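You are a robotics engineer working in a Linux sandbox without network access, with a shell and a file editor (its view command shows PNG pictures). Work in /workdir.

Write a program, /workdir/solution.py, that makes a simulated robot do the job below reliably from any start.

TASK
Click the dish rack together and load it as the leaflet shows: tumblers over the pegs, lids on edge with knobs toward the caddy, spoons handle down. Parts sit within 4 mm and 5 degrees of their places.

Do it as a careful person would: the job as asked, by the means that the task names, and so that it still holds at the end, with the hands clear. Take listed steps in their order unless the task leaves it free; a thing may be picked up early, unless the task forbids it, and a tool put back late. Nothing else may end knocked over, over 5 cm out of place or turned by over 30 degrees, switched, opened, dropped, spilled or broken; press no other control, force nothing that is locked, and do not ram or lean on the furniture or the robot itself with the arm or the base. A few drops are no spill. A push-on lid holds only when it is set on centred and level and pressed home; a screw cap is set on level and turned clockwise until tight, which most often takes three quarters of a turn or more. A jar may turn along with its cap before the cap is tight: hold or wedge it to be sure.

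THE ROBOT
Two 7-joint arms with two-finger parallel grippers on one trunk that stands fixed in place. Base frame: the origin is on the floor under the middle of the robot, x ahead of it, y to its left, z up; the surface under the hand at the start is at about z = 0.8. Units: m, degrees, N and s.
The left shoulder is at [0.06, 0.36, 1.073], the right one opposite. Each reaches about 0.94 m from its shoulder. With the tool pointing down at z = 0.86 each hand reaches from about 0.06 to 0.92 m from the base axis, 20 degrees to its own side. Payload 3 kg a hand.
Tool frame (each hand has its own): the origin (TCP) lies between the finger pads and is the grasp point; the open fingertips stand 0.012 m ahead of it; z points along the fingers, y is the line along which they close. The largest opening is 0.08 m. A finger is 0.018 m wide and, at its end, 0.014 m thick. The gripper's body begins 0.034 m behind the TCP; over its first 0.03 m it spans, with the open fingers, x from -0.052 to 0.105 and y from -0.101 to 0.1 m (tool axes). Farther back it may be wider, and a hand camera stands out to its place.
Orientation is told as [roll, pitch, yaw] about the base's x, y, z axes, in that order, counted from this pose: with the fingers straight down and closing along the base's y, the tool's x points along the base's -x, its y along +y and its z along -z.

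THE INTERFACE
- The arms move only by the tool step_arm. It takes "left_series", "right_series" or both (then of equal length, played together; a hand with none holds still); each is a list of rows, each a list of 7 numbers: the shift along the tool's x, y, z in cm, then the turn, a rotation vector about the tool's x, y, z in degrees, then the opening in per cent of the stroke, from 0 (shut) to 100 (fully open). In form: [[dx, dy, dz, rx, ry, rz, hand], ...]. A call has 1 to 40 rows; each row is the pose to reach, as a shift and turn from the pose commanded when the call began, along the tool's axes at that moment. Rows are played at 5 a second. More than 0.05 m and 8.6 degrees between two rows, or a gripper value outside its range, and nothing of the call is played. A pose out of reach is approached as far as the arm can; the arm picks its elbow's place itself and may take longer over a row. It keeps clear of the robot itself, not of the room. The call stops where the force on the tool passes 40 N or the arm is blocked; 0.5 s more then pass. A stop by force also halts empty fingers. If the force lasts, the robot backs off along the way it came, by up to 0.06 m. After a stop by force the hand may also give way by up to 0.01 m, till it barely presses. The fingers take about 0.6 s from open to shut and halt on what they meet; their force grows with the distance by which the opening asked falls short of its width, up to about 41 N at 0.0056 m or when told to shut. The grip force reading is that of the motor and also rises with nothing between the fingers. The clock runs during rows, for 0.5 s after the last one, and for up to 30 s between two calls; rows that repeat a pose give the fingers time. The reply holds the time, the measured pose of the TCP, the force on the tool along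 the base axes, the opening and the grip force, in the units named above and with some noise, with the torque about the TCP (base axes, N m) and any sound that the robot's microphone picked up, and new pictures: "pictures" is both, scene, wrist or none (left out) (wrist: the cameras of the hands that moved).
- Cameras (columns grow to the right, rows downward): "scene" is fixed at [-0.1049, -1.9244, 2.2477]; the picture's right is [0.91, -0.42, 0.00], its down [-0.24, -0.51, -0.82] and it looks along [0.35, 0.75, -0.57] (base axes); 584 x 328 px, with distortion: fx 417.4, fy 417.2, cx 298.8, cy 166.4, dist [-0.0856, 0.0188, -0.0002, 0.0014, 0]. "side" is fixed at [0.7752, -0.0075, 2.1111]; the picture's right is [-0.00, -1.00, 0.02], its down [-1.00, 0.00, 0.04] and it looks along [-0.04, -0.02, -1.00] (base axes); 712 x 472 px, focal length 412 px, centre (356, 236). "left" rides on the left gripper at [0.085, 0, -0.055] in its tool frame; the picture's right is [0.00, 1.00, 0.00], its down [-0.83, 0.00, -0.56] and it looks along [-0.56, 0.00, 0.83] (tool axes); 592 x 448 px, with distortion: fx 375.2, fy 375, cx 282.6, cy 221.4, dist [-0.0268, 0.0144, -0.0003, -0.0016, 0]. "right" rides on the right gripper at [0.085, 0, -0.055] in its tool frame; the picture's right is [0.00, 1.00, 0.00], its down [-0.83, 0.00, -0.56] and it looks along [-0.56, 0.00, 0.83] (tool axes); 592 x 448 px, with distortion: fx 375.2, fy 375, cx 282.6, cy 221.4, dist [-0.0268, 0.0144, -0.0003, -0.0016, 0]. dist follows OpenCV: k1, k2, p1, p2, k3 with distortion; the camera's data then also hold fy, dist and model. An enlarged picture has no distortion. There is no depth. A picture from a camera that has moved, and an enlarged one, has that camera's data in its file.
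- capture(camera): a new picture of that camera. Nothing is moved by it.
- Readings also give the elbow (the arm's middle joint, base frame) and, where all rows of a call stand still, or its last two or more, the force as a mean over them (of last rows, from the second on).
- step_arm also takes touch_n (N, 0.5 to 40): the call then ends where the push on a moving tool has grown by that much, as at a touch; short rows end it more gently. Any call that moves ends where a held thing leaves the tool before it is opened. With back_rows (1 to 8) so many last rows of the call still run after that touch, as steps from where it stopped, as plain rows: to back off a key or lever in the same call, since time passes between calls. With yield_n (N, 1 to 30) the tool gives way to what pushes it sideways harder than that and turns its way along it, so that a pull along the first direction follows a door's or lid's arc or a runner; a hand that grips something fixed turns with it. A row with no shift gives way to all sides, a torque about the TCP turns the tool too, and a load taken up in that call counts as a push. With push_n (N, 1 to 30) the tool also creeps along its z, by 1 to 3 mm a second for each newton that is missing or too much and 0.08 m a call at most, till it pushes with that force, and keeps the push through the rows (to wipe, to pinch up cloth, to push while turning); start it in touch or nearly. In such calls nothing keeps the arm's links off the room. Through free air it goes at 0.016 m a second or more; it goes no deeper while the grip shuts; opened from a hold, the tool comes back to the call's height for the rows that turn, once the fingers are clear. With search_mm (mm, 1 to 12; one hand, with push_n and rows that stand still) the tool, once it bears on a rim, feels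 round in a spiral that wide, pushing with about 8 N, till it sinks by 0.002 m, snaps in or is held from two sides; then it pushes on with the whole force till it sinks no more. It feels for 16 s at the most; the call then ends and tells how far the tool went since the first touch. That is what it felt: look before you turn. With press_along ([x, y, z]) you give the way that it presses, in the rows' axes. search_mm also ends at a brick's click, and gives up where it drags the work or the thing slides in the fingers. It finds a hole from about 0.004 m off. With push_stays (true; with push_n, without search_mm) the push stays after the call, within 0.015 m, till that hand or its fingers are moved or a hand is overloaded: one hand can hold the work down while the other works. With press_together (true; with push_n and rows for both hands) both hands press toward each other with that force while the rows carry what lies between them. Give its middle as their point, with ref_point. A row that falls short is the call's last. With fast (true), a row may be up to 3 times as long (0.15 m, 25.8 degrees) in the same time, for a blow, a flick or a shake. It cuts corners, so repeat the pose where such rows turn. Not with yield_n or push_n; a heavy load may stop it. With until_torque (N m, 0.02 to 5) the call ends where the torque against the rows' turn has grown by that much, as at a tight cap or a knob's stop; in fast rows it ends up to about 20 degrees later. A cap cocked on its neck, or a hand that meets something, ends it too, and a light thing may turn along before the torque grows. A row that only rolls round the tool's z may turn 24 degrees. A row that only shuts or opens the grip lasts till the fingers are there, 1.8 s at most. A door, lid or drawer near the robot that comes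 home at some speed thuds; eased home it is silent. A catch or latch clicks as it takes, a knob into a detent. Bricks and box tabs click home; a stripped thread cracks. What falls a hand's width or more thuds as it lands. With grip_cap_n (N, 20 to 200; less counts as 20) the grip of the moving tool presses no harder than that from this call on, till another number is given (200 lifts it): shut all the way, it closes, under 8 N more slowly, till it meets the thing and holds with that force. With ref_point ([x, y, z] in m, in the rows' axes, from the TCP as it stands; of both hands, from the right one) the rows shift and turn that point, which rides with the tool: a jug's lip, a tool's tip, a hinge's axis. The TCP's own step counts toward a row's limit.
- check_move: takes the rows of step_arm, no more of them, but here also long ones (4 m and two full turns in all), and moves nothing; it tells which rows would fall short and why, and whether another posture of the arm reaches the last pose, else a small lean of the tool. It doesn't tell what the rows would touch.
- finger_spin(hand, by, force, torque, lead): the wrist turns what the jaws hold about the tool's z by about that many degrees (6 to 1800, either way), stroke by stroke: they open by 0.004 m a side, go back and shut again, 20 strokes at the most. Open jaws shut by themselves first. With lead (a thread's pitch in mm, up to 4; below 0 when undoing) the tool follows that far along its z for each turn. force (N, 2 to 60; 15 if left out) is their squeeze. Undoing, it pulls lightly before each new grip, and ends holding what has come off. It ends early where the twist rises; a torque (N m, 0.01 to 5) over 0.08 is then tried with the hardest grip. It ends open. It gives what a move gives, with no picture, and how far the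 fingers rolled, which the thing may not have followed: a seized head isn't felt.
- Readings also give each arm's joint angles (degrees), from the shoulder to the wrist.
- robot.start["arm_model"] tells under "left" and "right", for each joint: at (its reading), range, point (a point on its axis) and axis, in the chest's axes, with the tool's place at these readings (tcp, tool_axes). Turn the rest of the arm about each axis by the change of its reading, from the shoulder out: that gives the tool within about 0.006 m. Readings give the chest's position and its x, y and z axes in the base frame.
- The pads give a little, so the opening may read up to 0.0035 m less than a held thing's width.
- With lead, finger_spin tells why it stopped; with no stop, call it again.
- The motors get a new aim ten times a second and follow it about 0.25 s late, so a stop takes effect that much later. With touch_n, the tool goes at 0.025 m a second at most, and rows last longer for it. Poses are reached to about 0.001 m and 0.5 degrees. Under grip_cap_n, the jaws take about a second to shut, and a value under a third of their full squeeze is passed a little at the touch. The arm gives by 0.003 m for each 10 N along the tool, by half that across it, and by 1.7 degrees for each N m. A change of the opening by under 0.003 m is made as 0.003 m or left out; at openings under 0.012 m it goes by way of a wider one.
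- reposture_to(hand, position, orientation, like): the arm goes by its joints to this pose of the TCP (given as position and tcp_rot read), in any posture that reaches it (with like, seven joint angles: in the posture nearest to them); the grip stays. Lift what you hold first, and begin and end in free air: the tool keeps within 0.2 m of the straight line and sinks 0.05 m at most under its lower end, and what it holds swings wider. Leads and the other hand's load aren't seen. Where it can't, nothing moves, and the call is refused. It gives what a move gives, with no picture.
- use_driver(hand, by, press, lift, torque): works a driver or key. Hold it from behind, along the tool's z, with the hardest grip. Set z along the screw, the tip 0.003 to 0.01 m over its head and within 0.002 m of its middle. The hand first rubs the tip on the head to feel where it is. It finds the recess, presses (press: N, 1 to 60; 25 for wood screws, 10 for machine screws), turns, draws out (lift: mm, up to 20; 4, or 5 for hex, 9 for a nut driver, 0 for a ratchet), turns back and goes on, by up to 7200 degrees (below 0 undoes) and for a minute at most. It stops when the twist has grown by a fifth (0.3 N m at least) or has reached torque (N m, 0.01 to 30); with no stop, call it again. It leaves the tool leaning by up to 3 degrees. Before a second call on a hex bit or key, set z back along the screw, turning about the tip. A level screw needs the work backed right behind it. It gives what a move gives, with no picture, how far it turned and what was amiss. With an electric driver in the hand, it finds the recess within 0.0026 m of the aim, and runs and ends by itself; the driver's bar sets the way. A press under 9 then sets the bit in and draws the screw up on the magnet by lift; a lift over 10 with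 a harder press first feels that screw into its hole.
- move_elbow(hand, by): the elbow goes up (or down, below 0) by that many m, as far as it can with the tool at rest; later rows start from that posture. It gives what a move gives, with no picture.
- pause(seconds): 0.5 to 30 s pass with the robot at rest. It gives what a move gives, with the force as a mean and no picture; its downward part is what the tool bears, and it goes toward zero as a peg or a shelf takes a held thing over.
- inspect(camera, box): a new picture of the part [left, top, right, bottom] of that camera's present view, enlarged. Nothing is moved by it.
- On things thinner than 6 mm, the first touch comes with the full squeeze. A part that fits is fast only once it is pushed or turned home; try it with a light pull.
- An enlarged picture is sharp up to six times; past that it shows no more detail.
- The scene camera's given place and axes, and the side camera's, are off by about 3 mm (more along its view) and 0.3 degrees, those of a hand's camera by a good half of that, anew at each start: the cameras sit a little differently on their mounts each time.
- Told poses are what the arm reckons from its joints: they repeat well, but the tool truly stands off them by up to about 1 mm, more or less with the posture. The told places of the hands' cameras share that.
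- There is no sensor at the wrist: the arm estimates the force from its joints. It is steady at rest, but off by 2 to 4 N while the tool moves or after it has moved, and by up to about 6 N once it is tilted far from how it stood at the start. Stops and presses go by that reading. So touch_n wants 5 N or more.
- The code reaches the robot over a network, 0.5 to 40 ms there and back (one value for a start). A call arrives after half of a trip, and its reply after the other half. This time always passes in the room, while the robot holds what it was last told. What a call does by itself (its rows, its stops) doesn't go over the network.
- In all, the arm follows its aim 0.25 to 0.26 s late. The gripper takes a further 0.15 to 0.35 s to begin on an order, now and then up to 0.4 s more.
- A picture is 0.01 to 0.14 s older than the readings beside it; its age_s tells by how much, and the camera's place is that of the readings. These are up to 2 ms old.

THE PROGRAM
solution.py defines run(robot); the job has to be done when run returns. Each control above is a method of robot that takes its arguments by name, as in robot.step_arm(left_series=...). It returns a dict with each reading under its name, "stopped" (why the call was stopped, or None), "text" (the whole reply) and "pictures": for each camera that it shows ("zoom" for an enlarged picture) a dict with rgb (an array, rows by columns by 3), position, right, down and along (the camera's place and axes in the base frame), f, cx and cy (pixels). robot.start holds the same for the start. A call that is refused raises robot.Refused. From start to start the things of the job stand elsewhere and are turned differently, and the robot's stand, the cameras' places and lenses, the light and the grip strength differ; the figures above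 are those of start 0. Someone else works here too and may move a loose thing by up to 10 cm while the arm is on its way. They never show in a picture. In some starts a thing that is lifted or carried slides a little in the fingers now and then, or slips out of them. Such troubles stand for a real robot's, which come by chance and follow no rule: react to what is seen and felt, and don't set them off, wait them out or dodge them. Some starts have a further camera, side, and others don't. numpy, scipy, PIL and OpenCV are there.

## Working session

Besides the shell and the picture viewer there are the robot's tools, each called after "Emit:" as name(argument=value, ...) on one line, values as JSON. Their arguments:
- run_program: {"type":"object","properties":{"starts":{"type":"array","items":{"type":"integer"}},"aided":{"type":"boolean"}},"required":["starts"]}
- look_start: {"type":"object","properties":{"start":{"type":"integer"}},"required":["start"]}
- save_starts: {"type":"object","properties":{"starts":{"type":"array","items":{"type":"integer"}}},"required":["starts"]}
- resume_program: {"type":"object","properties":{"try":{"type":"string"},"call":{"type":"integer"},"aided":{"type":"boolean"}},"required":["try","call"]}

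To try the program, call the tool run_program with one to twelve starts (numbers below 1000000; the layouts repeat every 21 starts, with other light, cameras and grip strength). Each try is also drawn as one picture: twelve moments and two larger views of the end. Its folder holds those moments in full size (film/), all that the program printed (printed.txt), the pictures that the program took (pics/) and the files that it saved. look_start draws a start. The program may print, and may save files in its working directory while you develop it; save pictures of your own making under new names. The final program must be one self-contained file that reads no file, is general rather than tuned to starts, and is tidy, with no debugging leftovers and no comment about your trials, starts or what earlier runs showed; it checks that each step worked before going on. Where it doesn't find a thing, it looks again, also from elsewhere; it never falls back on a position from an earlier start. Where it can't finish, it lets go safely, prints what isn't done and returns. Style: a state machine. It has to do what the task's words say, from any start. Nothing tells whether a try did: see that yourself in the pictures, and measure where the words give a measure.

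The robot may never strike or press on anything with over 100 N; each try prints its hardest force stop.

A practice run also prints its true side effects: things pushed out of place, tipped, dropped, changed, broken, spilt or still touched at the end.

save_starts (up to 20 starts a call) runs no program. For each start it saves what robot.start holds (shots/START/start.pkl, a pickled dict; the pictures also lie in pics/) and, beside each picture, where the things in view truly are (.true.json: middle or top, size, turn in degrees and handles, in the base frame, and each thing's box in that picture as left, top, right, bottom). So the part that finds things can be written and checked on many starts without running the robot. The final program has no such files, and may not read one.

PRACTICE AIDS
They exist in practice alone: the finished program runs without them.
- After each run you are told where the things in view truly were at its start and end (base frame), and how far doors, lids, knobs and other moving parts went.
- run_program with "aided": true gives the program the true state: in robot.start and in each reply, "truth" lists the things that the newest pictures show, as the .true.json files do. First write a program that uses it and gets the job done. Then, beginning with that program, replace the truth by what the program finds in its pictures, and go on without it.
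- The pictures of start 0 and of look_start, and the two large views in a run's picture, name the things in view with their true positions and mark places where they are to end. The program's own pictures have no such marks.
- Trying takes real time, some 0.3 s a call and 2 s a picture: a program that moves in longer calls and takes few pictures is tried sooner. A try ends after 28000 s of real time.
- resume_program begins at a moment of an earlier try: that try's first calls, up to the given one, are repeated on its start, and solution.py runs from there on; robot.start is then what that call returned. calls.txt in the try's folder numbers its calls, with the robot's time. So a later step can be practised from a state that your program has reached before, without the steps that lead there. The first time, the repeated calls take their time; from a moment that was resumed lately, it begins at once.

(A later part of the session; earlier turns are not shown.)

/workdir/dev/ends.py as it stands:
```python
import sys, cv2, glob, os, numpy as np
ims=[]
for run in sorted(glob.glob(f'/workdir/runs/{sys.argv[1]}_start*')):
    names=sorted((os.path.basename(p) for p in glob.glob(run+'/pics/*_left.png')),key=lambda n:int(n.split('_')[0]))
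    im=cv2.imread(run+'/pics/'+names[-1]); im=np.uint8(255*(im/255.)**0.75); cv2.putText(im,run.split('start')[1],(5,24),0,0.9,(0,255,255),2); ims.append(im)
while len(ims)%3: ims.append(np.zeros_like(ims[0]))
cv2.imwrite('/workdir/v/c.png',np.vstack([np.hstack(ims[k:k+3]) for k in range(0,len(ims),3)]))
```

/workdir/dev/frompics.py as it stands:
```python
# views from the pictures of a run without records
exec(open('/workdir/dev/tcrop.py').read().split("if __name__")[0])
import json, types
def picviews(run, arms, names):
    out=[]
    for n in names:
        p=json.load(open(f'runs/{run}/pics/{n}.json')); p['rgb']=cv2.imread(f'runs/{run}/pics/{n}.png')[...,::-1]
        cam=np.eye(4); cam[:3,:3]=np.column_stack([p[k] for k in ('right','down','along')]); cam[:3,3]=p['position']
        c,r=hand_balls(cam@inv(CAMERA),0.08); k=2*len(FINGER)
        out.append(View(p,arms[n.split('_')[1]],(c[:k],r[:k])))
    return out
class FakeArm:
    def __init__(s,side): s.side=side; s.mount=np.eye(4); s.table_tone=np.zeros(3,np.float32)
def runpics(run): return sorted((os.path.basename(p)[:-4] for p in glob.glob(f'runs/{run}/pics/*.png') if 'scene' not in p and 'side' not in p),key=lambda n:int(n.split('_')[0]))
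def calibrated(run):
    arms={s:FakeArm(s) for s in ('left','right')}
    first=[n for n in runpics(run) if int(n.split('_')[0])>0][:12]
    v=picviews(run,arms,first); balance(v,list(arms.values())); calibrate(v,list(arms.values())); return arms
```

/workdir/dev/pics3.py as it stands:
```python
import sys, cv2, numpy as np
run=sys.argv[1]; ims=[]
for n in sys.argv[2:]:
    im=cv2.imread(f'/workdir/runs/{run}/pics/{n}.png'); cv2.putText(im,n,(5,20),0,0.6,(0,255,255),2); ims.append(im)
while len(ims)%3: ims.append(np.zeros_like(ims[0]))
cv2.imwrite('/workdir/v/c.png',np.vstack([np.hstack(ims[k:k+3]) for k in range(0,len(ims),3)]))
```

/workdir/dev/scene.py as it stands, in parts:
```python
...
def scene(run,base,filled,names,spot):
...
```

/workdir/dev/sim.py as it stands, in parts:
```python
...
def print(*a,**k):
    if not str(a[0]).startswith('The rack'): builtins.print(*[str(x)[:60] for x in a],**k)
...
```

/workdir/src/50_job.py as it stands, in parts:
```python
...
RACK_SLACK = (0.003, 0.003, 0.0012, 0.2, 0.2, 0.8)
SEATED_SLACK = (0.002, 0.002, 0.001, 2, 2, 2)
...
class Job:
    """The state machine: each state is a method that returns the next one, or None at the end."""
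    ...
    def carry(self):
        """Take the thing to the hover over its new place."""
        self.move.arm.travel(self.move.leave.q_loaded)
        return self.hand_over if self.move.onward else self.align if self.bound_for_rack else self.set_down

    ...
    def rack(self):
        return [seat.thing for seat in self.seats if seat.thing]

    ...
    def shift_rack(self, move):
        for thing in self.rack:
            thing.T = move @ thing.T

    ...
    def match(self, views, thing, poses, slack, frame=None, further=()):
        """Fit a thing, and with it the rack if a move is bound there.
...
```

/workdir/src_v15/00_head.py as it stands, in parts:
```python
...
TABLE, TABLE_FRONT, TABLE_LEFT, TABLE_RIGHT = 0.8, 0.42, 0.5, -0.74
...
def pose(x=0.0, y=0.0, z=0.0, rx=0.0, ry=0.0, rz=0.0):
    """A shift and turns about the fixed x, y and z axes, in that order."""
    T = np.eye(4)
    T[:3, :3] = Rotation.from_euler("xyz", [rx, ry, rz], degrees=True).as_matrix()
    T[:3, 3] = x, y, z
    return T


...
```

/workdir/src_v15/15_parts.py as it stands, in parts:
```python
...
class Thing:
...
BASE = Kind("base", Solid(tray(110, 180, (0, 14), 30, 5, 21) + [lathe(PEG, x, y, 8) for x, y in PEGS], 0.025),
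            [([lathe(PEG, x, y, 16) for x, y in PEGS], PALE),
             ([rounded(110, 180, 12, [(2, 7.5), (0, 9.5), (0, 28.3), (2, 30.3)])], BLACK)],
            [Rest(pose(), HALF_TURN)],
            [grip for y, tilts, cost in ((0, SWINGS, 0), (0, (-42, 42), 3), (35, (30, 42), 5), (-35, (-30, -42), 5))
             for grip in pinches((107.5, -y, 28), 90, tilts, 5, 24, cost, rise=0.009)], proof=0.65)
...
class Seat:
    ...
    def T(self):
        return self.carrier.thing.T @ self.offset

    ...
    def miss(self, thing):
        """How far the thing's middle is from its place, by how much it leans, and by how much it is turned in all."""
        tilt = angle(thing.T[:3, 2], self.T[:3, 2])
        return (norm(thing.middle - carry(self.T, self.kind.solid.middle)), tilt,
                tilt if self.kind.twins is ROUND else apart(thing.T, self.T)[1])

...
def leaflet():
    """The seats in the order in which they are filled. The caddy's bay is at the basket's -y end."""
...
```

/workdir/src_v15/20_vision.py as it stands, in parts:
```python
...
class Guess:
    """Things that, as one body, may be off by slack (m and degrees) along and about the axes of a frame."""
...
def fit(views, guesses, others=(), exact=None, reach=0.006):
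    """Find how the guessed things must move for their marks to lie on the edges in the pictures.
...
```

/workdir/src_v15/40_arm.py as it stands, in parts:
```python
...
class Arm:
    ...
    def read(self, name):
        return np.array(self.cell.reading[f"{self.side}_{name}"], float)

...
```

Emit:
run_program(starts=[366,367,368,369,370,371,372,373,374,375,376,377])

```text
start 366: the program ran to its end; ended at 1030 s after 625 calls; force stops 0; side effects: none; picture: runs/066_start366/film.png
truly, at the start (base frame, m): rack base middle [0.801, -0.079, 0.829], turned 174.0 degrees; small tumbler middle [0.472, -0.402, 0.844], turned -88.0 degrees; small tumbler middle [0.474, -0.507, 0.844], turned -88.0 degrees; small tumbler middle [0.477, -0.612, 0.844], turned -88.0 degrees; small tumbler middle [0.567, -0.4, 0.844], turned -88.0 degrees; small tumbler middle [0.569, -0.505, 0.844], turned -88.0 degrees; small tumbler middle [0.572, -0.61, 0.844], turned -88.0 degrees; rack basket middle [0.89, 0.345, 0.837], turned -179.0 degrees; large washed lid middle [0.862, -0.407, 0.823], turned -88.0 degrees; large washed lid middle [0.869, -0.666, 0.823], turned -179.0 degrees; small washed lid middle [0.692, -0.381, 0.823], turned -178.0 degrees; small washed lid middle [0.696, -0.581, 0.823], turned -88.0 degrees; spoon caddy middle [0.593, 0.481, 0.842], turned -138.0 degrees; red-handled spoon middle [0.562, 0.023, 0.805], turned 82.0 degrees; red-handled spoon middle [0.52, -0.039, 0.805], turned 88.0 degrees; red-handled spoon middle [0.491, -0.099, 0.805], turned 86.0 degrees
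truly, at the end (base frame, m): rack base middle [0.77, -0.088, 0.829], turned 176.0 degrees; small tumbler middle [0.818, -0.09, 0.854], turned 13.0 degrees; small tumbler middle [0.728, 0.016, 0.854], turned -76.0 degrees; small tumbler middle [0.715, -0.186, 0.854], turned 26.0 degrees; small tumbler middle [0.823, 0.009, 0.854], turned -167.0 degrees; small tumbler middle [0.811, -0.19, 0.854], turned -18.0 degrees; small tumbler middle [0.722, -0.086, 0.854], turned -77.0 degrees; rack basket middle [0.771, -0.089, 0.979], turned 177.0 degrees; large washed lid middle [0.778, 0.036, 1.04], turned 177.0 degrees; large washed lid middle [0.774, -0.035, 1.04], turned 178.0 degrees; small washed lid middle [0.77, -0.104, 1.023], turned -5.0 degrees; small washed lid middle [0.765, -0.174, 1.023], turned 175.0 degrees; spoon caddy middle [0.763, -0.245, 1.003], turned 176.0 degrees; red-handled spoon middle [0.683, -0.239, 1.045], turned 177.0 degrees; red-handled spoon middle [0.723, -0.242, 1.045], turned 178.0 degrees; red-handled spoon middle [0.763, -0.244, 1.045], turned 178.0 degrees
The rack is clicked together and loaded.

start 367: the program ran to its end; ended at 1092 s after 656 calls; force stops 0; side effects: none; picture: runs/066_start367/film.png
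truly, at the start (base frame, m): rack base middle [0.833, -0.039, 0.829], turned -104.0 degrees; small tumbler middle [0.45, -0.44, 0.844], turned -90.0 degrees; small tumbler middle [0.451, -0.545, 0.844], turned -90.0 degrees; small tumbler middle [0.452, -0.65, 0.844], turned -90.0 degrees; small tumbler middle [0.545, -0.44, 0.844], turned -90.0 degrees; small tumbler middle [0.546, -0.545, 0.844], turned -90.0 degrees; small tumbler middle [0.547, -0.65, 0.844], turned -90.0 degrees; rack basket middle [0.845, 0.35, 0.837], turned -176.0 degrees; large washed lid middle [0.861, -0.334, 0.822], turned -86.0 degrees; large washed lid middle [0.842, -0.637, 0.823], turned -90.0 degrees; small washed lid middle [0.7, -0.361, 0.823], turned 1.0 degrees; small washed lid middle [0.672, -0.624, 0.823], turned -90.0 degrees; spoon caddy middle [0.543, 0.402, 0.842], turned 81.0 degrees; red-handled spoon middle [0.508, 0.029, 0.805], turned 94.0 degrees; red-handled spoon middle [0.523, -0.045, 0.805], turned 95.0 degrees; red-handled spoon middle [0.525, -0.11, 0.805], turned 85.0 degrees
truly, at the end (base frame, m): rack base middle [0.759, -0.049, 0.829], turned 176.0 degrees; small tumbler middle [0.807, -0.052, 0.854], turned 25.0 degrees; small tumbler middle [0.719, 0.054, 0.854], turned -78.0 degrees; small tumbler middle [0.704, -0.146, 0.854], turned 27.0 degrees; small tumbler middle [0.815, 0.049, 0.854], turned -170.0 degrees; small tumbler middle [0.801, -0.151, 0.854], turned -4.0 degrees; small tumbler middle [0.711, -0.046, 0.854], turned -66.0 degrees; rack basket middle [0.76, -0.05, 0.979], turned 176.0 degrees; large washed lid middle [0.769, 0.074, 1.04], turned 176.0 degrees; large washed lid middle [0.764, 0.004, 1.04], turned 175.0 degrees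; small washed lid middle [0.759, -0.065, 1.023], turned -3.0 degrees; small washed lid middle [0.754, -0.134, 1.023], turned 174.0 degrees; spoon caddy middle [0.749, -0.205, 1.003], turned -5.0 degrees; red-handled spoon middle [0.669, -0.198, 1.045], turned 176.0 degrees; red-handled spoon middle [0.749, -0.205, 1.045], turned 176.0 degrees; red-handled spoon middle [0.789, -0.208, 1.045], turned 176.0 degrees
approach: the spoon is no longer where it was
The rack is clicked together and loaded.

start 368: the program ran to its end; ended at 1152 s after 756 calls; force stops 0; side effects: none; picture: runs/066_start368/film.png
truly, at the start (base frame, m): rack base middle [0.785, -0.135, 0.829], turned -172.0 degrees; small tumbler middle [0.47, -0.467, 0.844], turned -88.0 degrees; small tumbler middle [0.473, -0.572, 0.844], turned -88.0 degrees; small tumbler middle [0.477, -0.677, 0.844], turned -88.0 degrees; small tumbler middle [0.565, -0.464, 0.844], turned -88.0 degrees; small tumbler middle [0.568, -0.569, 0.844], turned -88.0 degrees; small tumbler middle [0.572, -0.674, 0.844], turned -88.0 degrees; rack basket middle [0.899, 0.313, 0.837], turned -84.0 degrees; large washed lid middle [0.86, -0.469, 0.823], turned -88.0 degrees; large washed lid middle [0.866, -0.654, 0.823], turned -88.0 degrees; small washed lid middle [0.687, -0.45, 0.823], turned 70.0 degrees; small washed lid middle [0.689, -0.623, 0.823], turned -102.0 degrees; spoon caddy middle [0.576, 0.383, 0.842], turned -151.0 degrees; red-handled spoon middle [0.525, -0.017, 0.805], turned 101.0 degrees; red-handled spoon middle [0.485, -0.098, 0.805], turned 87.0 degrees; red-handled spoon middle [0.533, -0.154, 0.805], turned 89.0 degrees
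truly, at the end (base frame, m): rack base middle [0.76, -0.099, 0.829], turned 176.0 degrees; small tumbler middle [0.808, -0.103, 0.854], turned 9.0 degrees; small tumbler middle [0.72, 0.004, 0.854], turned -79.0 degrees; small tumbler middle [0.705, -0.196, 0.854], turned 29.0 degrees; small tumbler middle [0.815, -0.002, 0.854], turned -153.0 degrees; small tumbler middle [0.801, -0.201, 0.854], turned -17.0 degrees; small tumbler middle [0.712, -0.095, 0.854], turned -65.0 degrees; rack basket middle [0.761, -0.1, 0.979], turned 176.0 degrees; large washed lid middle [0.77, 0.024, 1.04], turned 176.0 degrees; large washed lid middle [0.766, -0.046, 1.04], turned 175.0 degrees; small washed lid middle [0.761, -0.115, 1.023], turned -4.0 degrees; small washed lid middle [0.755, -0.185, 1.023], turned 172.0 degrees; spoon caddy middle [0.75, -0.255, 1.003], turned 175.0 degrees; red-handled spoon middle [0.712, -0.251, 1.045], turned 176.0 degrees; red-handled spoon middle [0.751, -0.255, 1.045], turned 176.0 degrees; red-handled spoon middle [0.831, -0.26, 1.045], turned 176.0 degrees
carry: the spoon has left the hand
grasp: the spoon has left the hand
The rack is clicked together and loaded.

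start 369: the program ran to its end; ended at 1159 s after 720 calls; force stops 0; side effects: none; picture: runs/066_start369/film.png
truly, at the start (base frame, m): rack base middle [0.738, -0.05, 0.829], turned 180.0 degrees; small tumbler middle [0.47, -0.35, 0.844], turned -88.0 degrees; small tumbler middle [0.473, -0.455, 0.844], turned -88.0 degrees; small tumbler middle [0.476, -0.56, 0.844], turned -88.0 degrees; small tumbler middle [0.565, -0.347, 0.844], turned -88.0 degrees; small tumbler middle [0.568, -0.452, 0.844], turned -88.0 degrees; small tumbler middle [0.571, -0.557, 0.844], turned -88.0 degrees; rack basket middle [0.907, 0.381, 0.837], turned -170.0 degrees; large washed lid middle [0.861, -0.354, 0.823], turned -88.0 degrees; large washed lid middle [0.866, -0.539, 0.823], turned -88.0 degrees; small washed lid middle [0.691, -0.363, 0.823], turned -88.0 degrees; small washed lid middle [0.699, -0.605, 0.823], turned 93.0 degrees; spoon caddy middle [0.549, 0.454, 0.842], turned -19.0 degrees; red-handled spoon middle [0.519, 0.115, 0.805], turned 99.0 degrees; red-handled spoon middle [0.52, 0.026, 0.805], turned 84.0 degrees; red-handled spoon middle [0.496, -0.057, 0.805], turned 92.0 degrees
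truly, at the end (base frame, m): rack base middle [0.76, -0.049, 0.829], turned 176.0 degrees; small tumbler middle [0.808, -0.053, 0.854], turned -20.0 degrees; small tumbler middle [0.72, 0.055, 0.854], turned -107.0 degrees; small tumbler middle [0.706, -0.145, 0.854], turned 13.0 degrees; small tumbler middle [0.816, 0.049, 0.854], turned -169.0 degrees; small tumbler middle [0.801, -0.151, 0.854], turned -4.0 degrees; small tumbler middle [0.712, -0.046, 0.854], turned -77.0 degrees; rack basket middle [0.76, -0.049, 0.979], turned 176.0 degrees; large washed lid middle [0.769, 0.074, 1.04], turned 176.0 degrees; large washed lid middle [0.764, 0.005, 1.04], turned 175.0 degrees; small washed lid middle [0.759, -0.065, 1.022], turned 173.0 degrees; small washed lid middle [0.754, -0.134, 1.023], turned -11.0 degrees; spoon caddy middle [0.75, -0.205, 1.003], turned 176.0 degrees; red-handled spoon middle [0.67, -0.198, 1.045], turned 176.0 degrees; red-handled spoon middle [0.711, -0.2, 1.045], turned 178.0 degrees; red-handled spoon middle [0.75, -0.204, 1.045], turned 176.0 degrees
approach: the tumbler is no longer where it was
grasp: the spoon has left the hand
The rack is clicked together and loaded.

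start 370: the program ran to its end; ended at 1055 s after 624 calls; force stops 0; side effects: none; picture: runs/066_start370/film.png
truly, at the start (base frame, m): rack base middle [0.756, -0.013, 0.829], turned 6.0 degrees; small tumbler middle [0.453, -0.325, 0.844], turned -88.0 degrees; small tumbler middle [0.456, -0.43, 0.844], turned -88.0 degrees; small tumbler middle [0.46, -0.534, 0.844], turned -88.0 degrees; small tumbler middle [0.548, -0.322, 0.844], turned -88.0 degrees; small tumbler middle [0.551, -0.426, 0.844], turned -88.0 degrees; small tumbler middle [0.555, -0.531, 0.844], turned -88.0 degrees; rack basket middle [0.924, 0.425, 0.837], turned -44.0 degrees; large washed lid middle [0.843, -0.327, 0.823], turned -88.0 degrees; large washed lid middle [0.868, -0.584, 0.823], turned 180.0 degrees; small washed lid middle [0.673, -0.337, 0.823], turned -88.0 degrees; small washed lid middle [0.679, -0.502, 0.823], turned -88.0 degrees; spoon caddy middle [0.424, 0.364, 0.842], turned 93.0 degrees; red-handled spoon middle [0.522, 0.148, 0.805], turned 90.0 degrees; red-handled spoon middle [0.505, 0.091, 0.805], turned 83.0 degrees; red-handled spoon middle [0.495, 0.024, 0.805], turned 94.0 degrees
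truly, at the end (base frame, m): rack base middle [0.761, -0.019, 0.829], turned -4.0 degrees; small tumbler middle [0.809, -0.023, 0.854], turned -33.0 degrees; small tumbler middle [0.72, 0.084, 0.854], turned 14.0 degrees; small tumbler middle [0.706, -0.115, 0.854], turned 24.0 degrees; small tumbler middle [0.816, 0.077, 0.854], turned 14.0 degrees; small tumbler middle [0.801, -0.122, 0.854], turned -15.0 degrees; small tumbler middle [0.713, -0.015, 0.854], turned 11.0 degrees; rack basket middle [0.761, -0.02, 0.979], turned 176.0 degrees; large washed lid middle [0.77, 0.104, 1.04], turned 176.0 degrees; large washed lid middle [0.765, 0.034, 1.04], turned 177.0 degrees; small washed lid middle [0.76, -0.035, 1.023], turned 175.0 degrees; small washed lid middle [0.755, -0.105, 1.023], turned 172.0 degrees; spoon caddy middle [0.75, -0.176, 1.003], turned -4.0 degrees; red-handled spoon middle [0.67, -0.17, 1.045], turned 176.0 degrees; red-handled spoon middle [0.711, -0.172, 1.045], turned 177.0 degrees; red-handled spoon middle [0.749, -0.174, 1.045], turned 176.0 degrees
The rack is clicked together and loaded.

start 371: the program ran to its end; ended at 1115 s after 704 calls; force stops 0; side effects: none; picture: runs/066_start371/film.png
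truly, at the start (base frame, m): rack base middle [0.807, -0.172, 0.829], turned -7.0 degrees; small tumbler middle [0.468, -0.446, 0.844], turned -91.0 degrees; small tumbler middle [0.467, -0.551, 0.844], turned -91.0 degrees; small tumbler middle [0.465, -0.656, 0.844], turned -91.0 degrees; small tumbler middle [0.563, -0.447, 0.844], turned -91.0 degrees; small tumbler middle [0.562, -0.552, 0.844], turned -91.0 degrees; small tumbler middle [0.56, -0.657, 0.844], turned -91.0 degrees; rack basket middle [0.868, 0.288, 0.837], turned -166.0 degrees; large washed lid middle [0.85, -0.49, 0.823], turned -180.0 degrees; large washed lid middle [0.856, -0.706, 0.823], turned 178.0 degrees; small washed lid middle [0.689, -0.489, 0.823], turned 93.0 degrees; small washed lid middle [0.693, -0.753, 0.823], turned -96.0 degrees; spoon caddy middle [0.547, 0.389, 0.842], turned -179.0 degrees; red-handled spoon middle [0.488, -0.022, 0.805], turned 82.0 degrees; red-handled spoon middle [0.534, -0.089, 0.805], turned 87.0 degrees; red-handled spoon middle [0.553, -0.149, 0.805], turned 94.0 degrees
truly, at the end (base frame, m): rack base middle [0.77, -0.12, 0.829], turned -4.0 degrees; small tumbler middle [0.818, -0.123, 0.854], turned 12.0 degrees; small tumbler middle [0.73, -0.016, 0.854], turned -82.0 degrees; small tumbler middle [0.715, -0.216, 0.854], turned 14.0 degrees; small tumbler middle [0.825, -0.022, 0.854], turned -124.0 degrees; small tumbler middle [0.811, -0.222, 0.854], turned -20.0 degrees; small tumbler middle [0.722, -0.116, 0.854], turned -66.0 degrees; rack basket middle [0.771, -0.121, 0.979], turned 176.0 degrees; large washed lid middle [0.779, 0.003, 1.04], turned 178.0 degrees; large washed lid middle [0.774, -0.067, 1.04], turned 178.0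 degrees; small washed lid middle [0.77, -0.136, 1.023], turned -5.0 degrees; small washed lid middle [0.765, -0.205, 1.023], turned 174.0 degrees; spoon caddy middle [0.76, -0.276, 1.003], turned 176.0 degrees; red-handled spoon middle [0.679, -0.27, 1.045], turned 176.0 degrees; red-handled spoon middle [0.721, -0.272, 1.045], turned 176.0 degrees; red-handled spoon middle [0.799, -0.278, 1.045], turned 176.0 degrees
approach: the tumbler is no longer where it was
carry: the large lid has left the hand
The rack is clicked together and loaded.

start 372: the program ran to its end; ended at 1151 s after 716 calls; force stops 0; side effects: none; picture: runs/066_start372/film.png
truly, at the start (base frame, m): rack base middle [0.775, -0.187, 0.829], turned -3.0 degrees; small tumbler middle [0.456, -0.512, 0.844], turned -87.0 degrees; small tumbler middle [0.461, -0.617, 0.844], turned -87.0 degrees; small tumbler middle [0.467, -0.722, 0.844], turned -87.0 degrees; small tumbler middle [0.551, -0.507, 0.844], turned -87.0 degrees; small tumbler middle [0.556, -0.612, 0.844], turned -87.0 degrees; small tumbler middle [0.562, -0.716, 0.844], turned -87.0 degrees; rack basket middle [0.839, 0.212, 0.837], turned 66.0 degrees; large washed lid middle [0.846, -0.506, 0.823], turned -87.0 degrees; large washed lid middle [0.856, -0.69, 0.823], turned -87.0 degrees; small washed lid middle [0.676, -0.52, 0.823], turned -87.0 degrees; small washed lid middle [0.685, -0.759, 0.823], turned 116.0 degrees; spoon caddy middle [0.517, 0.322, 0.842], turned -88.0 degrees; red-handled spoon middle [0.497, -0.079, 0.805], turned 83.0 degrees; red-handled spoon middle [0.508, -0.149, 0.805], turned 87.0 degrees; red-handled spoon middle [0.512, -0.2, 0.805], turned 90.0 degrees
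truly, at the end (base frame, m): rack base middle [0.76, -0.138, 0.829], turned -4.0 degrees; small tumbler middle [0.807, -0.142, 0.854], turned -110.0 degrees; small tumbler middle [0.718, -0.035, 0.854], turned -78.0 degrees; small tumbler middle [0.705, -0.234, 0.854], turned -47.0 degrees; small tumbler middle [0.815, -0.041, 0.854], turned -152.0 degrees; small tumbler middle [0.802, -0.241, 0.854], turned -108.0 degrees; small tumbler middle [0.712, -0.135, 0.854], turned -62.0 degrees; rack basket middle [0.76, -0.139, 0.979], turned 176.0 degrees; large washed lid middle [0.769, -0.015, 1.04], turned 176.0 degrees; large washed lid middle [0.764, -0.085, 1.04], turned 174.0 degrees; small washed lid middle [0.759, -0.154, 1.023], turned 175.0 degrees; small washed lid middle [0.754, -0.224, 1.023], turned -176.0 degrees; spoon caddy middle [0.75, -0.295, 1.003], turned 176.0 degrees; red-handled spoon middle [0.711, -0.292, 1.045], turned 177.0 degrees; red-handled spoon middle [0.75, -0.294, 1.045], turned 176.0 degrees; red-handled spoon middle [0.67, -0.288, 1.045], turned 176.0 degrees
approach: the tumbler is no longer where it was
Not done: spoon 2 (in, but askew)

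start 373: the program ran to its end; ended at 1091 s after 655 calls; force stops 0; side effects: none; picture: runs/066_start373/film.png
truly, at the start (base frame, m): rack base middle [0.757, -0.117, 0.829], turned -177.0 degrees; small tumbler middle [0.461, -0.404, 0.844], turned -90.0 degrees; small tumbler middle [0.462, -0.509, 0.844], turned -90.0 degrees; small tumbler middle [0.463, -0.614, 0.844], turned -90.0 degrees; small tumbler middle [0.556, -0.404, 0.844], turned -90.0 degrees; small tumbler middle [0.557, -0.509, 0.844], turned -90.0 degrees; small tumbler middle [0.558, -0.614, 0.844], turned -90.0 degrees; rack basket middle [0.906, 0.289, 0.837], turned -4.0 degrees; large washed lid middle [0.852, -0.416, 0.823], turned -90.0 degrees; large washed lid middle [0.853, -0.601, 0.823], turned -90.0 degrees; small washed lid middle [0.682, -0.423, 0.823], turned -90.0 degrees; small washed lid middle [0.683, -0.588, 0.823], turned -90.0 degrees; spoon caddy middle [0.667, 0.406, 0.842], turned -75.0 degrees; red-handled spoon middle [0.492, 0.055, 0.805], turned 88.0 degrees; red-handled spoon middle [0.483, -0.016, 0.805], turned 90.0 degrees; red-handled spoon middle [0.536, -0.071, 0.805], turned 85.0 degrees
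truly, at the end (base frame, m): rack base middle [0.76, -0.099, 0.829], turned 176.0 degrees; small tumbler middle [0.808, -0.102, 0.854], turned 12.0 degrees; small tumbler middle [0.72, 0.005, 0.854], turned -78.0 degrees; small tumbler middle [0.705, -0.194, 0.854], turned 25.0 degrees; small tumbler middle [0.815, -0.002, 0.854], turned -155.0 degrees; small tumbler middle [0.801, -0.202, 0.854], turned -19.0 degrees; small tumbler middle [0.712, -0.097, 0.854], turned -78.0 degrees; rack basket middle [0.759, -0.1, 0.979], turned 176.0 degrees; large washed lid middle [0.768, 0.024, 1.04], turned 176.0 degrees; large washed lid middle [0.763, -0.046, 1.04], turned 175.0 degrees; small washed lid middle [0.758, -0.114, 1.023], turned 175.0 degrees; small washed lid middle [0.752, -0.184, 1.023], turned 171.0 degrees; spoon caddy middle [0.747, -0.256, 1.003], turned 176.0 degrees; red-handled spoon middle [0.667, -0.248, 1.045], turned 176.0 degrees; red-handled spoon middle [0.707, -0.251, 1.045], turned 176.0 degrees; red-handled spoon middle [0.746, -0.254, 1.045], turned 176.0 degrees
The rack is clicked together and loaded.

start 374: the program ran to its end; ended at 1219 s after 786 calls; force stops 0; side effects: none; picture: runs/066_start374/film.png
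truly, at the start (base frame, m): rack base middle [0.731, -0.092, 0.829], turned 178.0 degrees; small tumbler middle [0.47, -0.387, 0.844], turned -93.0 degrees; small tumbler middle [0.465, -0.492, 0.844], turned -93.0 degrees; small tumbler middle [0.46, -0.597, 0.844], turned -93.0 degrees; small tumbler middle [0.564, -0.392, 0.844], turned -93.0 degrees; small tumbler middle [0.56, -0.496, 0.844], turned -93.0 degrees; small tumbler middle [0.555, -0.601, 0.844], turned -93.0 degrees; rack basket middle [0.869, 0.246, 0.837], turned -96.0 degrees; large washed lid middle [0.858, -0.42, 0.823], turned -93.0 degrees; large washed lid middle [0.85, -0.605, 0.823], turned -93.0 degrees; small washed lid middle [0.688, -0.417, 0.823], turned -93.0 degrees; small washed lid middle [0.681, -0.582, 0.823], turned -93.0 degrees; spoon caddy middle [0.561, 0.446, 0.842], turned -138.0 degrees; red-handled spoon middle [0.49, 0.03, 0.805], turned 78.0 degrees; red-handled spoon middle [0.511, -0.048, 0.805], turned 90.0 degrees; red-handled spoon middle [0.501, -0.104, 0.805], turned 85.0 degrees
truly, at the end (base frame, m): rack base middle [0.761, -0.092, 0.829], turned 176.0 degrees; small tumbler middle [0.809, -0.094, 0.854], turned 11.0 degrees; small tumbler middle [0.722, 0.012, 0.854], turned -111.0 degrees; small tumbler middle [0.707, -0.187, 0.854], turned 22.0 degrees; small tumbler middle [0.817, 0.005, 0.854], turned -157.0 degrees; small tumbler middle [0.802, -0.194, 0.854], turned -6.0 degrees; small tumbler middle [0.714, -0.087, 0.854], turned -82.0 degrees; rack basket middle [0.761, -0.093, 0.979], turned 176.0 degrees; large washed lid middle [0.771, 0.03, 1.04], turned 176.0 degrees; large washed lid middle [0.765, -0.039, 1.04], turned 175.0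 degrees; small washed lid middle [0.76, -0.108, 1.023], turned 175.0 degrees; small washed lid middle [0.756, -0.178, 1.023], turned 172.0 degrees; spoon caddy middle [0.751, -0.248, 1.003], turned 175.0 degrees; red-handled spoon middle [0.711, -0.244, 1.045], turned 176.0 degrees; red-handled spoon middle [0.75, -0.246, 1.045], turned 176.0 degrees; red-handled spoon middle [0.79, -0.25, 1.045], turned 176.0 degrees
carry: the basket has left the hand
carry: the spoon has left the hand
The rack is clicked together and loaded.

start 375: the program ran to its end; ended at 1070 s after 637 calls; force stops 0; side effects: none; picture: runs/066_start375/film.png
truly, at the start (base frame, m): rack base middle [0.803, -0.114, 0.829], turned 6.0 degrees; small tumbler middle [0.464, -0.415, 0.844], turned -89.0 degrees; small tumbler middle [0.466, -0.52, 0.844], turned -89.0 degrees; small tumbler middle [0.468, -0.625, 0.844], turned -89.0 degrees; small tumbler middle [0.559, -0.413, 0.844], turned -89.0 degrees; small tumbler middle [0.561, -0.517, 0.844], turned -89.0 degrees; small tumbler middle [0.563, -0.622, 0.844], turned -89.0 degrees; rack basket middle [0.888, 0.322, 0.837], turned 28.0 degrees; large washed lid middle [0.854, -0.421, 0.823], turned -89.0 degrees; large washed lid middle [0.865, -0.691, 0.823], turned -168.0 degrees; small washed lid middle [0.684, -0.43, 0.823], turned -89.0 degrees; small washed lid middle [0.691, -0.628, 0.823], turned 4.0 degrees; spoon caddy middle [0.534, 0.403, 0.842], turned -12.0 degrees; red-handled spoon middle [0.516, 0.027, 0.805], turned 80.0 degrees; red-handled spoon middle [0.564, -0.043, 0.805], turned 91.0 degrees; red-handled spoon middle [0.522, -0.108, 0.805], turned 88.0 degrees
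truly, at the end (base frame, m): rack base middle [0.771, -0.101, 0.829], turned -4.0 degrees; small tumbler middle [0.819, -0.104, 0.854], turned 10.0 degrees; small tumbler middle [0.73, 0.002, 0.854], turned -79.0 degrees; small tumbler middle [0.716, -0.198, 0.854], turned 28.0 degrees; small tumbler middle [0.826, -0.004, 0.854], turned -169.0 degrees; small tumbler middle [0.812, -0.204, 0.854], turned -19.0 degrees; small tumbler middle [0.723, -0.098, 0.854], turned -78.0 degrees; rack basket middle [0.771, -0.102, 0.979], turned 176.0 degrees; large washed lid middle [0.779, 0.022, 1.04], turned 176.0 degrees; large washed lid middle [0.774, -0.048, 1.04], turned 177.0 degrees; small washed lid middle [0.77, -0.117, 1.023], turned 175.0 degrees; small washed lid middle [0.765, -0.187, 1.023], turned -4.0 degrees; spoon caddy middle [0.761, -0.257, 1.003], turned -4.0 degrees; red-handled spoon middle [0.682, -0.25, 1.045], turned 176.0 degrees; red-handled spoon middle [0.723, -0.254, 1.045], turned 176.0 degrees; red-handled spoon middle [0.763, -0.258, 1.045], turned 176.0 degrees
The rack is clicked together and loaded.

start 376: the program ran to its end; ended at 1261 s after 784 calls; force stops 0; side effects: none; picture: runs/066_start376/film.png
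truly, at the start (base frame, m): rack base middle [0.797, -0.067, 0.829], turned 178.0 degrees; small tumbler middle [0.499, -0.357, 0.844], turned -90.0 degrees; small tumbler middle [0.499, -0.462, 0.844], turned -90.0 degrees; small tumbler middle [0.499, -0.567, 0.844], turned -90.0 degrees; small tumbler middle [0.594, -0.357, 0.844], turned -90.0 degrees; small tumbler middle [0.594, -0.462, 0.844], turned -90.0 degrees; small tumbler middle [0.594, -0.567, 0.844], turned -90.0 degrees; rack basket middle [0.864, 0.33, 0.837], turned 178.0 degrees; large washed lid middle [0.889, -0.373, 0.823], turned -90.0 degrees; large washed lid middle [0.889, -0.558, 0.823], turned -90.0 degrees; small washed lid middle [0.719, -0.378, 0.823], turned -90.0 degrees; small washed lid middle [0.719, -0.543, 0.823], turned -90.0 degrees; spoon caddy middle [0.584, 0.486, 0.842], turned -175.0 degrees; red-handled spoon middle [0.555, 0.074, 0.805], turned 94.0 degrees; red-handled spoon middle [0.565, 0.013, 0.805], turned 91.0 degrees; red-handled spoon middle [0.58, -0.052, 0.805], turned 86.0 degrees
truly, at the end (base frame, m): rack base middle [0.781, -0.069, 0.829], turned 176.0 degrees; small tumbler middle [0.829, -0.073, 0.854], turned 7.0 degrees; small tumbler middle [0.742, 0.034, 0.854], turned -80.0 degrees; small tumbler middle [0.727, -0.166, 0.854], turned -81.0 degrees; small tumbler middle [0.836, 0.027, 0.854], turned -169.0 degrees; small tumbler middle [0.822, -0.173, 0.854], turned -21.0 degrees; small tumbler middle [0.734, -0.065, 0.854], turned -36.0 degrees; rack basket middle [0.783, -0.07, 0.979], turned 176.0 degrees; large washed lid middle [0.791, 0.053, 1.04], turned 176.0 degrees; large washed lid middle [0.786, -0.017, 1.04], turned 174.0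 degrees; small washed lid middle [0.781, -0.085, 1.023], turned 175.0 degrees; small washed lid middle [0.776, -0.155, 1.023], turned 174.0 degrees; spoon caddy middle [0.772, -0.226, 1.003], turned -4.0 degrees; red-handled spoon middle [0.693, -0.219, 1.045], turned 176.0 degrees; red-handled spoon middle [0.732, -0.221, 1.045], turned 178.0 degrees; red-handled spoon middle [0.771, -0.223, 1.045], turned 177.0 degrees
grasp: the base has left the hand
carry: the tumbler has left the hand
approach: the hand met something on its way to the tumbler
The rack is clicked together and loaded.

start 377: the program ran to its end; ended at 1044 s after 657 calls; force stops 0; side effects: none; picture: runs/066_start377/film.png
truly, at the start (base frame, m): rack base middle [0.781, -0.106, 0.829], turned 176.0 degrees; small tumbler middle [0.473, -0.395, 0.844], turned -90.0 degrees; small tumbler middle [0.473, -0.5, 0.844], turned -90.0 degrees; small tumbler middle [0.473, -0.605, 0.844], turned -90.0 degrees; small tumbler middle [0.568, -0.395, 0.844], turned -90.0 degrees; small tumbler middle [0.568, -0.5, 0.844], turned -90.0 degrees; small tumbler middle [0.568, -0.605, 0.844], turned -90.0 degrees; rack basket middle [0.907, 0.325, 0.837], turned -129.0 degrees; large washed lid middle [0.863, -0.41, 0.823], turned -90.0 degrees; large washed lid middle [0.844, -0.681, 0.823], turned 86.0 degrees; small washed lid middle [0.693, -0.415, 0.823], turned -90.0 degrees; small washed lid middle [0.682, -0.595, 0.823], turned 175.0 degrees; spoon caddy middle [0.525, 0.457, 0.842], turned -51.0 degrees; red-handled spoon middle [0.537, 0.036, 0.805], turned 85.0 degrees; red-handled spoon middle [0.541, -0.034, 0.805], turned 84.0 degrees; red-handled spoon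 middle [0.519, -0.114, 0.805], turned 88.0 degrees
truly, at the end (base frame, m): rack base middle [0.761, -0.09, 0.829], turned 176.0 degrees; small tumbler middle [0.808, -0.093, 0.854], turned 9.0 degrees; small tumbler middle [0.72, 0.014, 0.854], turned -79.0 degrees; small tumbler middle [0.707, -0.188, 0.854], turned 25.0 degrees; small tumbler middle [0.817, 0.008, 0.854], turned -152.0 degrees; small tumbler middle [0.803, -0.193, 0.854], turned -19.0 degrees; small tumbler middle [0.714, -0.086, 0.854], turned -80.0 degrees; rack basket middle [0.761, -0.091, 0.979], turned 176.0 degrees; large washed lid middle [0.769, 0.033, 1.04], turned 176.0 degrees; large washed lid middle [0.765, -0.037, 1.04], turned -5.0 degrees; small washed lid middle [0.76, -0.106, 1.023], turned 175.0 degrees; small washed lid middle [0.755, -0.176, 1.023], turned 177.0 degrees; spoon caddy middle [0.751, -0.247, 1.003], turned 176.0 degrees; red-handled spoon middle [0.671, -0.241, 1.045], turned 177.0 degrees; red-handled spoon middle [0.712, -0.243, 1.045], turned 176.0 degrees; red-handled spoon middle [0.751, -0.246, 1.045], turned 176.0 degrees
grasp: the spoon has left the hand
The rack is clicked together and loaded.
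```

```bash
cd /workdir && python3 dev/ends.py 066; ls runs/066_start372/pics | grep png | sort -n | tail -60 | tr '\n' ' '
```

```text
545_right.png 546_left.png 552_right.png 553_left.png 558_right.png 560_right.png 572_right.png 573_left.png 575_right.png 576_left.png 582_right.png 583_left.png 588_left.png 590_left.png 598_left.png 604_left.png 607_right.png 609_right.png 621_right.png 622_left.png 624_right.png 625_left.png 631_right.png 632_left.png 639_right.png 641_right.png 651_right.png 652_left.png 654_right.png 655_left.png 661_right.png 662_left.png 669_right.png 671_right.png 683_right.png 684_left.png 686_right.png 687_left.png 693_right.png 694_left.png 698_right.png 700_right.png 711_right.png 712_left.png 714_right.png 715_left.png 721_right.png 722_left.png 728_right.png 730_right.png 742_right.png 743_left.png 745_right.png 746_left.png 752_right.png 753_left.png 759_left.png 761_left.png 765_right.png 767_right.png 
```

View /workdir/v/c.png

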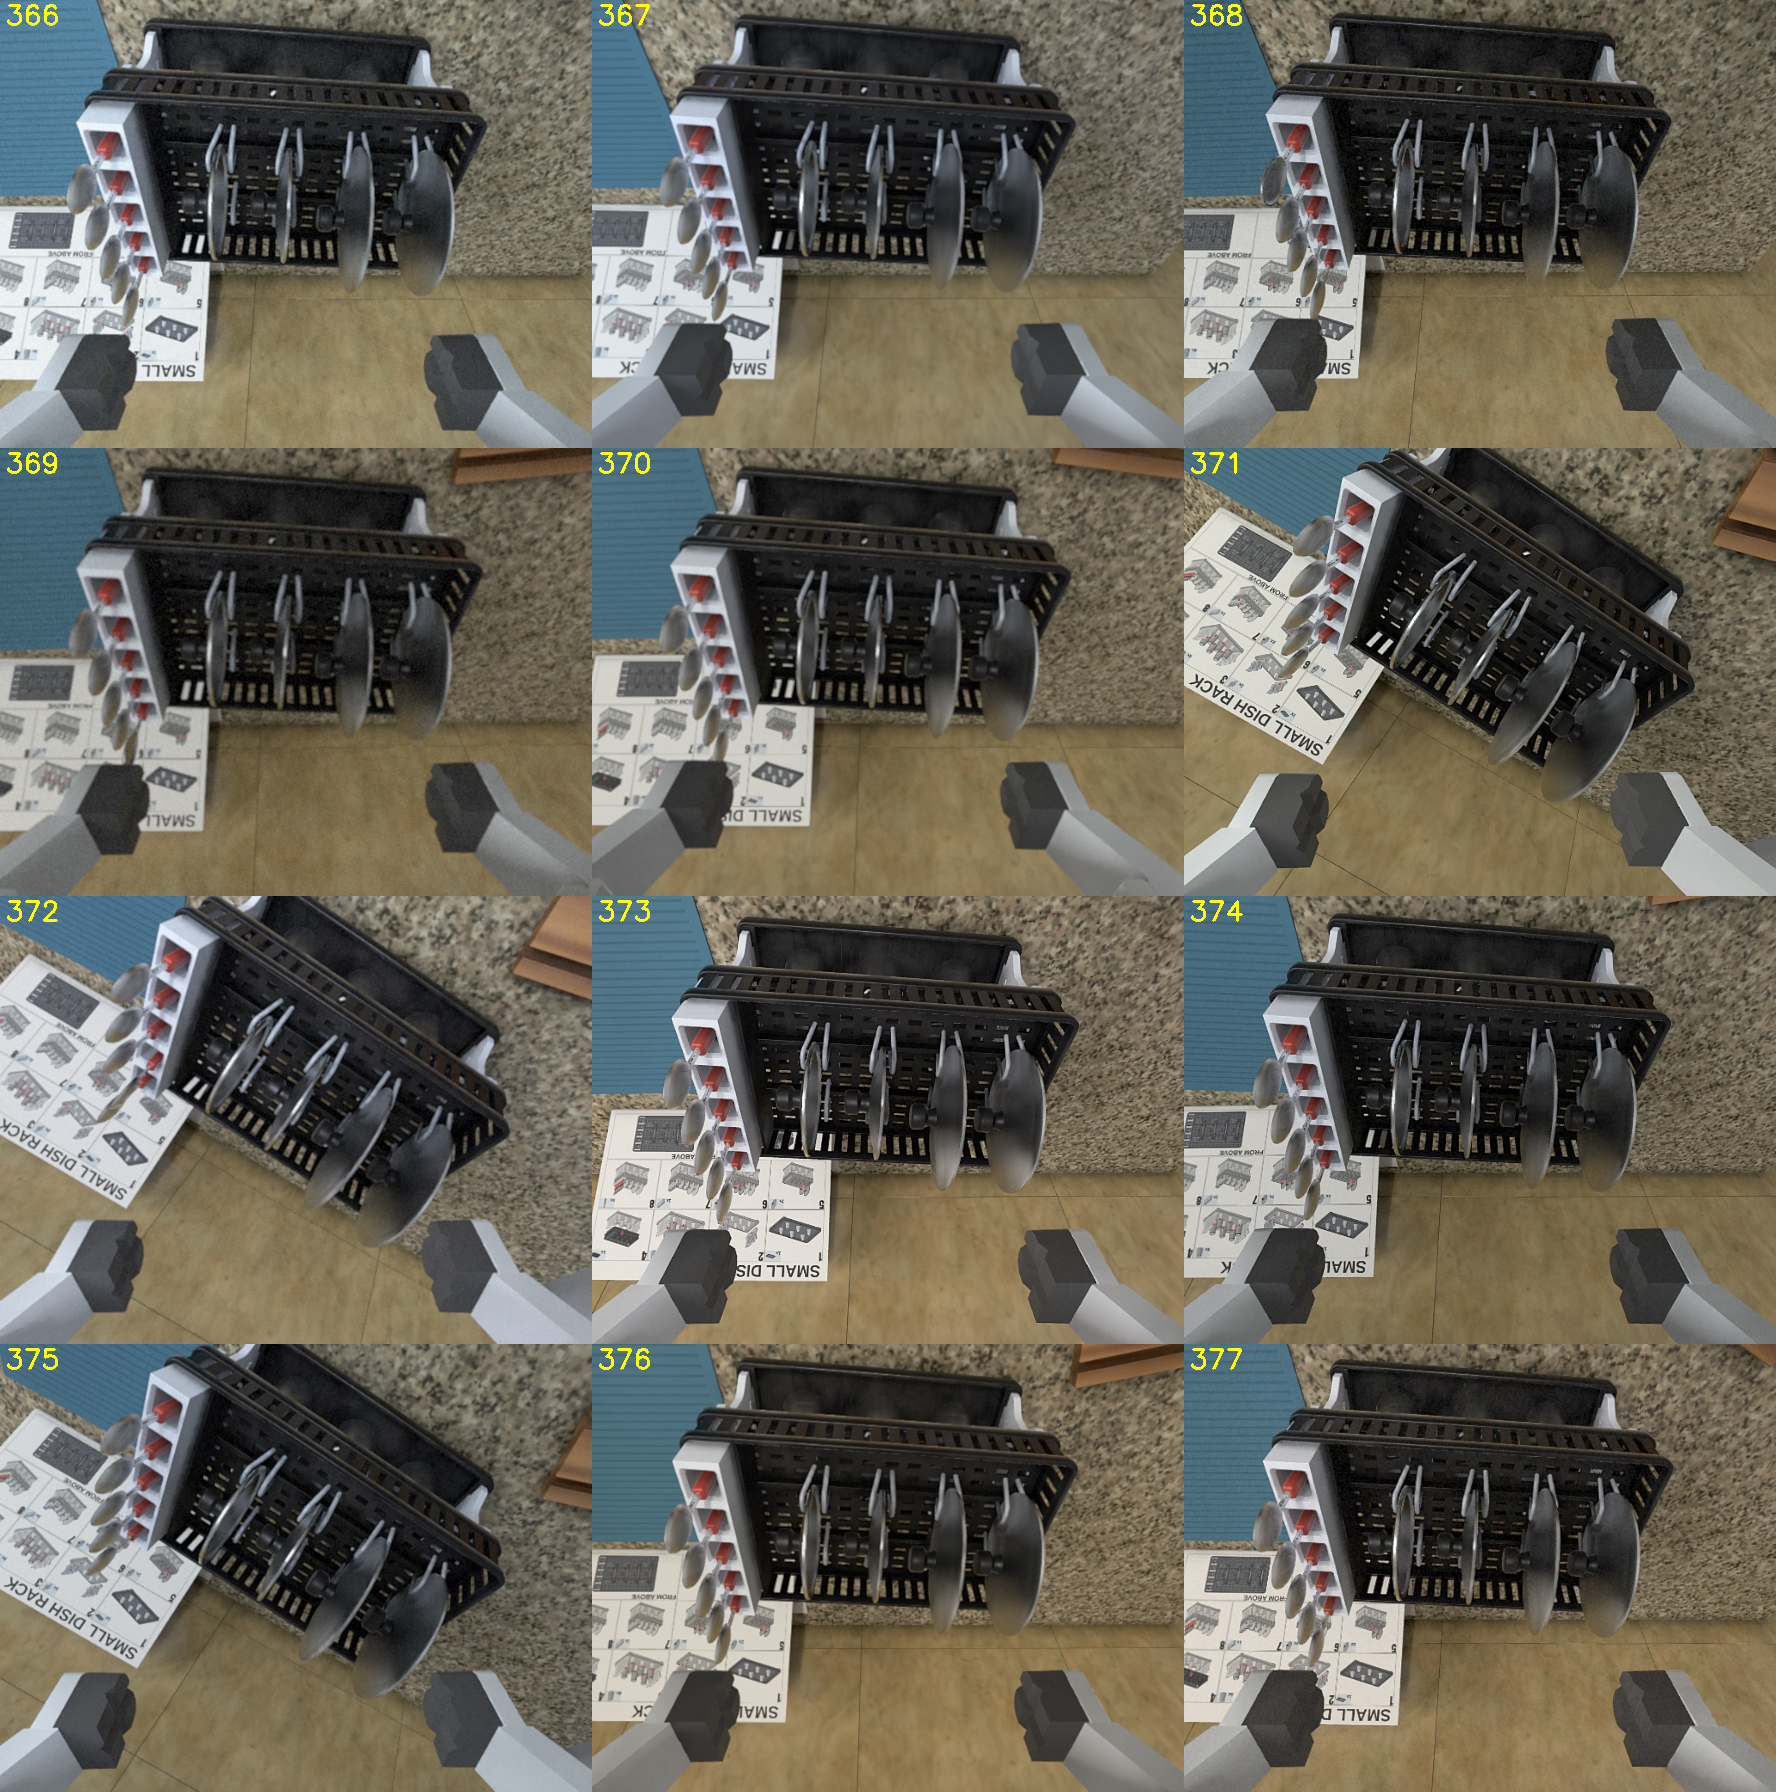

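```bash
cd /workdir && python3 dev/pics3.py 066_start372 604_left 632_left 662_left 694_left 722_left 753_left 759_left 765_right 767_right; cat > dev/t447.py <<'E'
exec(open('/workdir/dev/scene.py').read())
run='066_start372'; arms=calibrated(run)
rv=picviews(run,arms,['759_left','761_left','765_right','767_right'])
seats=leaflet(); seats[0].thing=Thing(BASE,pose(0.760,-0.139,TABLE,rz=-4))
for s in seats[1:]: s.thing=Thing(s.kind,s.T)
job=Job.__new__(Job); job.seats=seats; job.move=None; job.cell=types.SimpleNamespace(things=job.rack)
m=fit(rv,[Guess([seats[9].thing],RACK_SLACK)],job.cell.things,rv[0])[0]; job.shift_rack(m.move)
def show(views,ss):
    for s in ss:
        th=s.thing
        try: job.match(views,th,[s.T,*(s.T@l for l in s.leans)],SEATED_SLACK)
        except Trouble as e: print('  ',s.name,e); continue
        D=inv(s.T)@th.T
        print('  ',s.name,np.round(s.miss(th),4),R1(carry(D,th.kind.solid.middle)-th.kind.solid.middle),np.round(Rotation.from_matrix(D[:3,:3]).as_rotvec(degrees=True),1))
show(rv,[s for s in seats if s.roomy])
pickle.dump([s.thing.T for s in seats],open('/tmp/s372.pkl','wb'))
for k,names in enumerate((['631_right','632_left'],['661_right','662_left'],['693_right','694_left'],['721_right','722_left'],['752_right','753_left'])):
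    print(names); job.cell.things=job.rack[:16+k]; show(picviews(run,arms,names),seats[15:min(17,16+k)])
E
python3 dev/t447.py
```

```text
   lid 1 [0.002 1.43  1.43 ] [0.4 -0.8 2.3] [1.4 0.  0. ]
   lid 2 [0.003 1.708 1.708] [-0.9 -1.3 2.5] [ 1.6 -0.5 -0.2]
   lid 3 [0.001 0.592 0.592] [-0.1 -0.4 0.9] [ 0.5  0.4 -0. ]
   lid 4 [0.002 1.457 1.457] [-0.1 -0.8 1.3] [ 1.4  0.3 -0. ]
   spoon 1 [0.003 1.397 1.4  ] [3.0 0.4 -1.2] [ 0.6 -1.3 -0.1]
   spoon 2 [0.007 5.11  7.159] [-0.5 -6.6 -1.2] [ 4.9 -1.3 -5. ]
   spoon 3 [0.001 0.588 0.625] [0.6 -0.1 -0.8] [ 0.2 -0.5 -0.2]
   spoon 4 [0.002 0.976 2.525] [-1.0 0.2 -1.1] [-0.1 -1.   2.3]
   spoon 5 [0.001 0.288 0.549] [-0.1 -0.3 -0.9] [ 0.3  0.1 -0.5]
['631_right', '632_left']
   spoon 1 [0.003 0.912 0.912] [2.7 -0.8 -0.8] [ 0.8 -0.5 -0. ]
['661_right', '662_left']
   spoon 1 [0.002 1.212 1.346] [1.0 -1.4 -0.9] [1.2 0.3 0.6]
   spoon 2 [0.008 6.199 6.244] [-1.2 -7.8 -0.3] [ 6.  -1.4  0.7]
['693_right', '694_left']
   spoon 1 [0.001 1.118 1.889] [0.1 -0.5 -0.4] [1.1 0.2 1.5]
   spoon 2 [0.008 4.951 5.425] [0.2 -8.2 -1.8] [ 4.5 -2.  -2.2]
['721_right', '722_left']
   spoon 1 [0.001 1.197 1.821] [-0.0 -0.7 -0.4] [1.2 0.1 1.4]
   spoon 2 [0.009 5.067 5.492] [-0.1 -8.4 -1.7] [ 4.6 -2.1 -2.1]
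['752_right', '753_left']
   spoon 1 [0.    0.048 0.236] [0.1 0.1 -0.1] [-0.   0.  -0.2]
   spoon 2 [0.006 5.869 5.907] [0.6 -6.3 -0.5] [ 5.9  0.5 -0.7]
```

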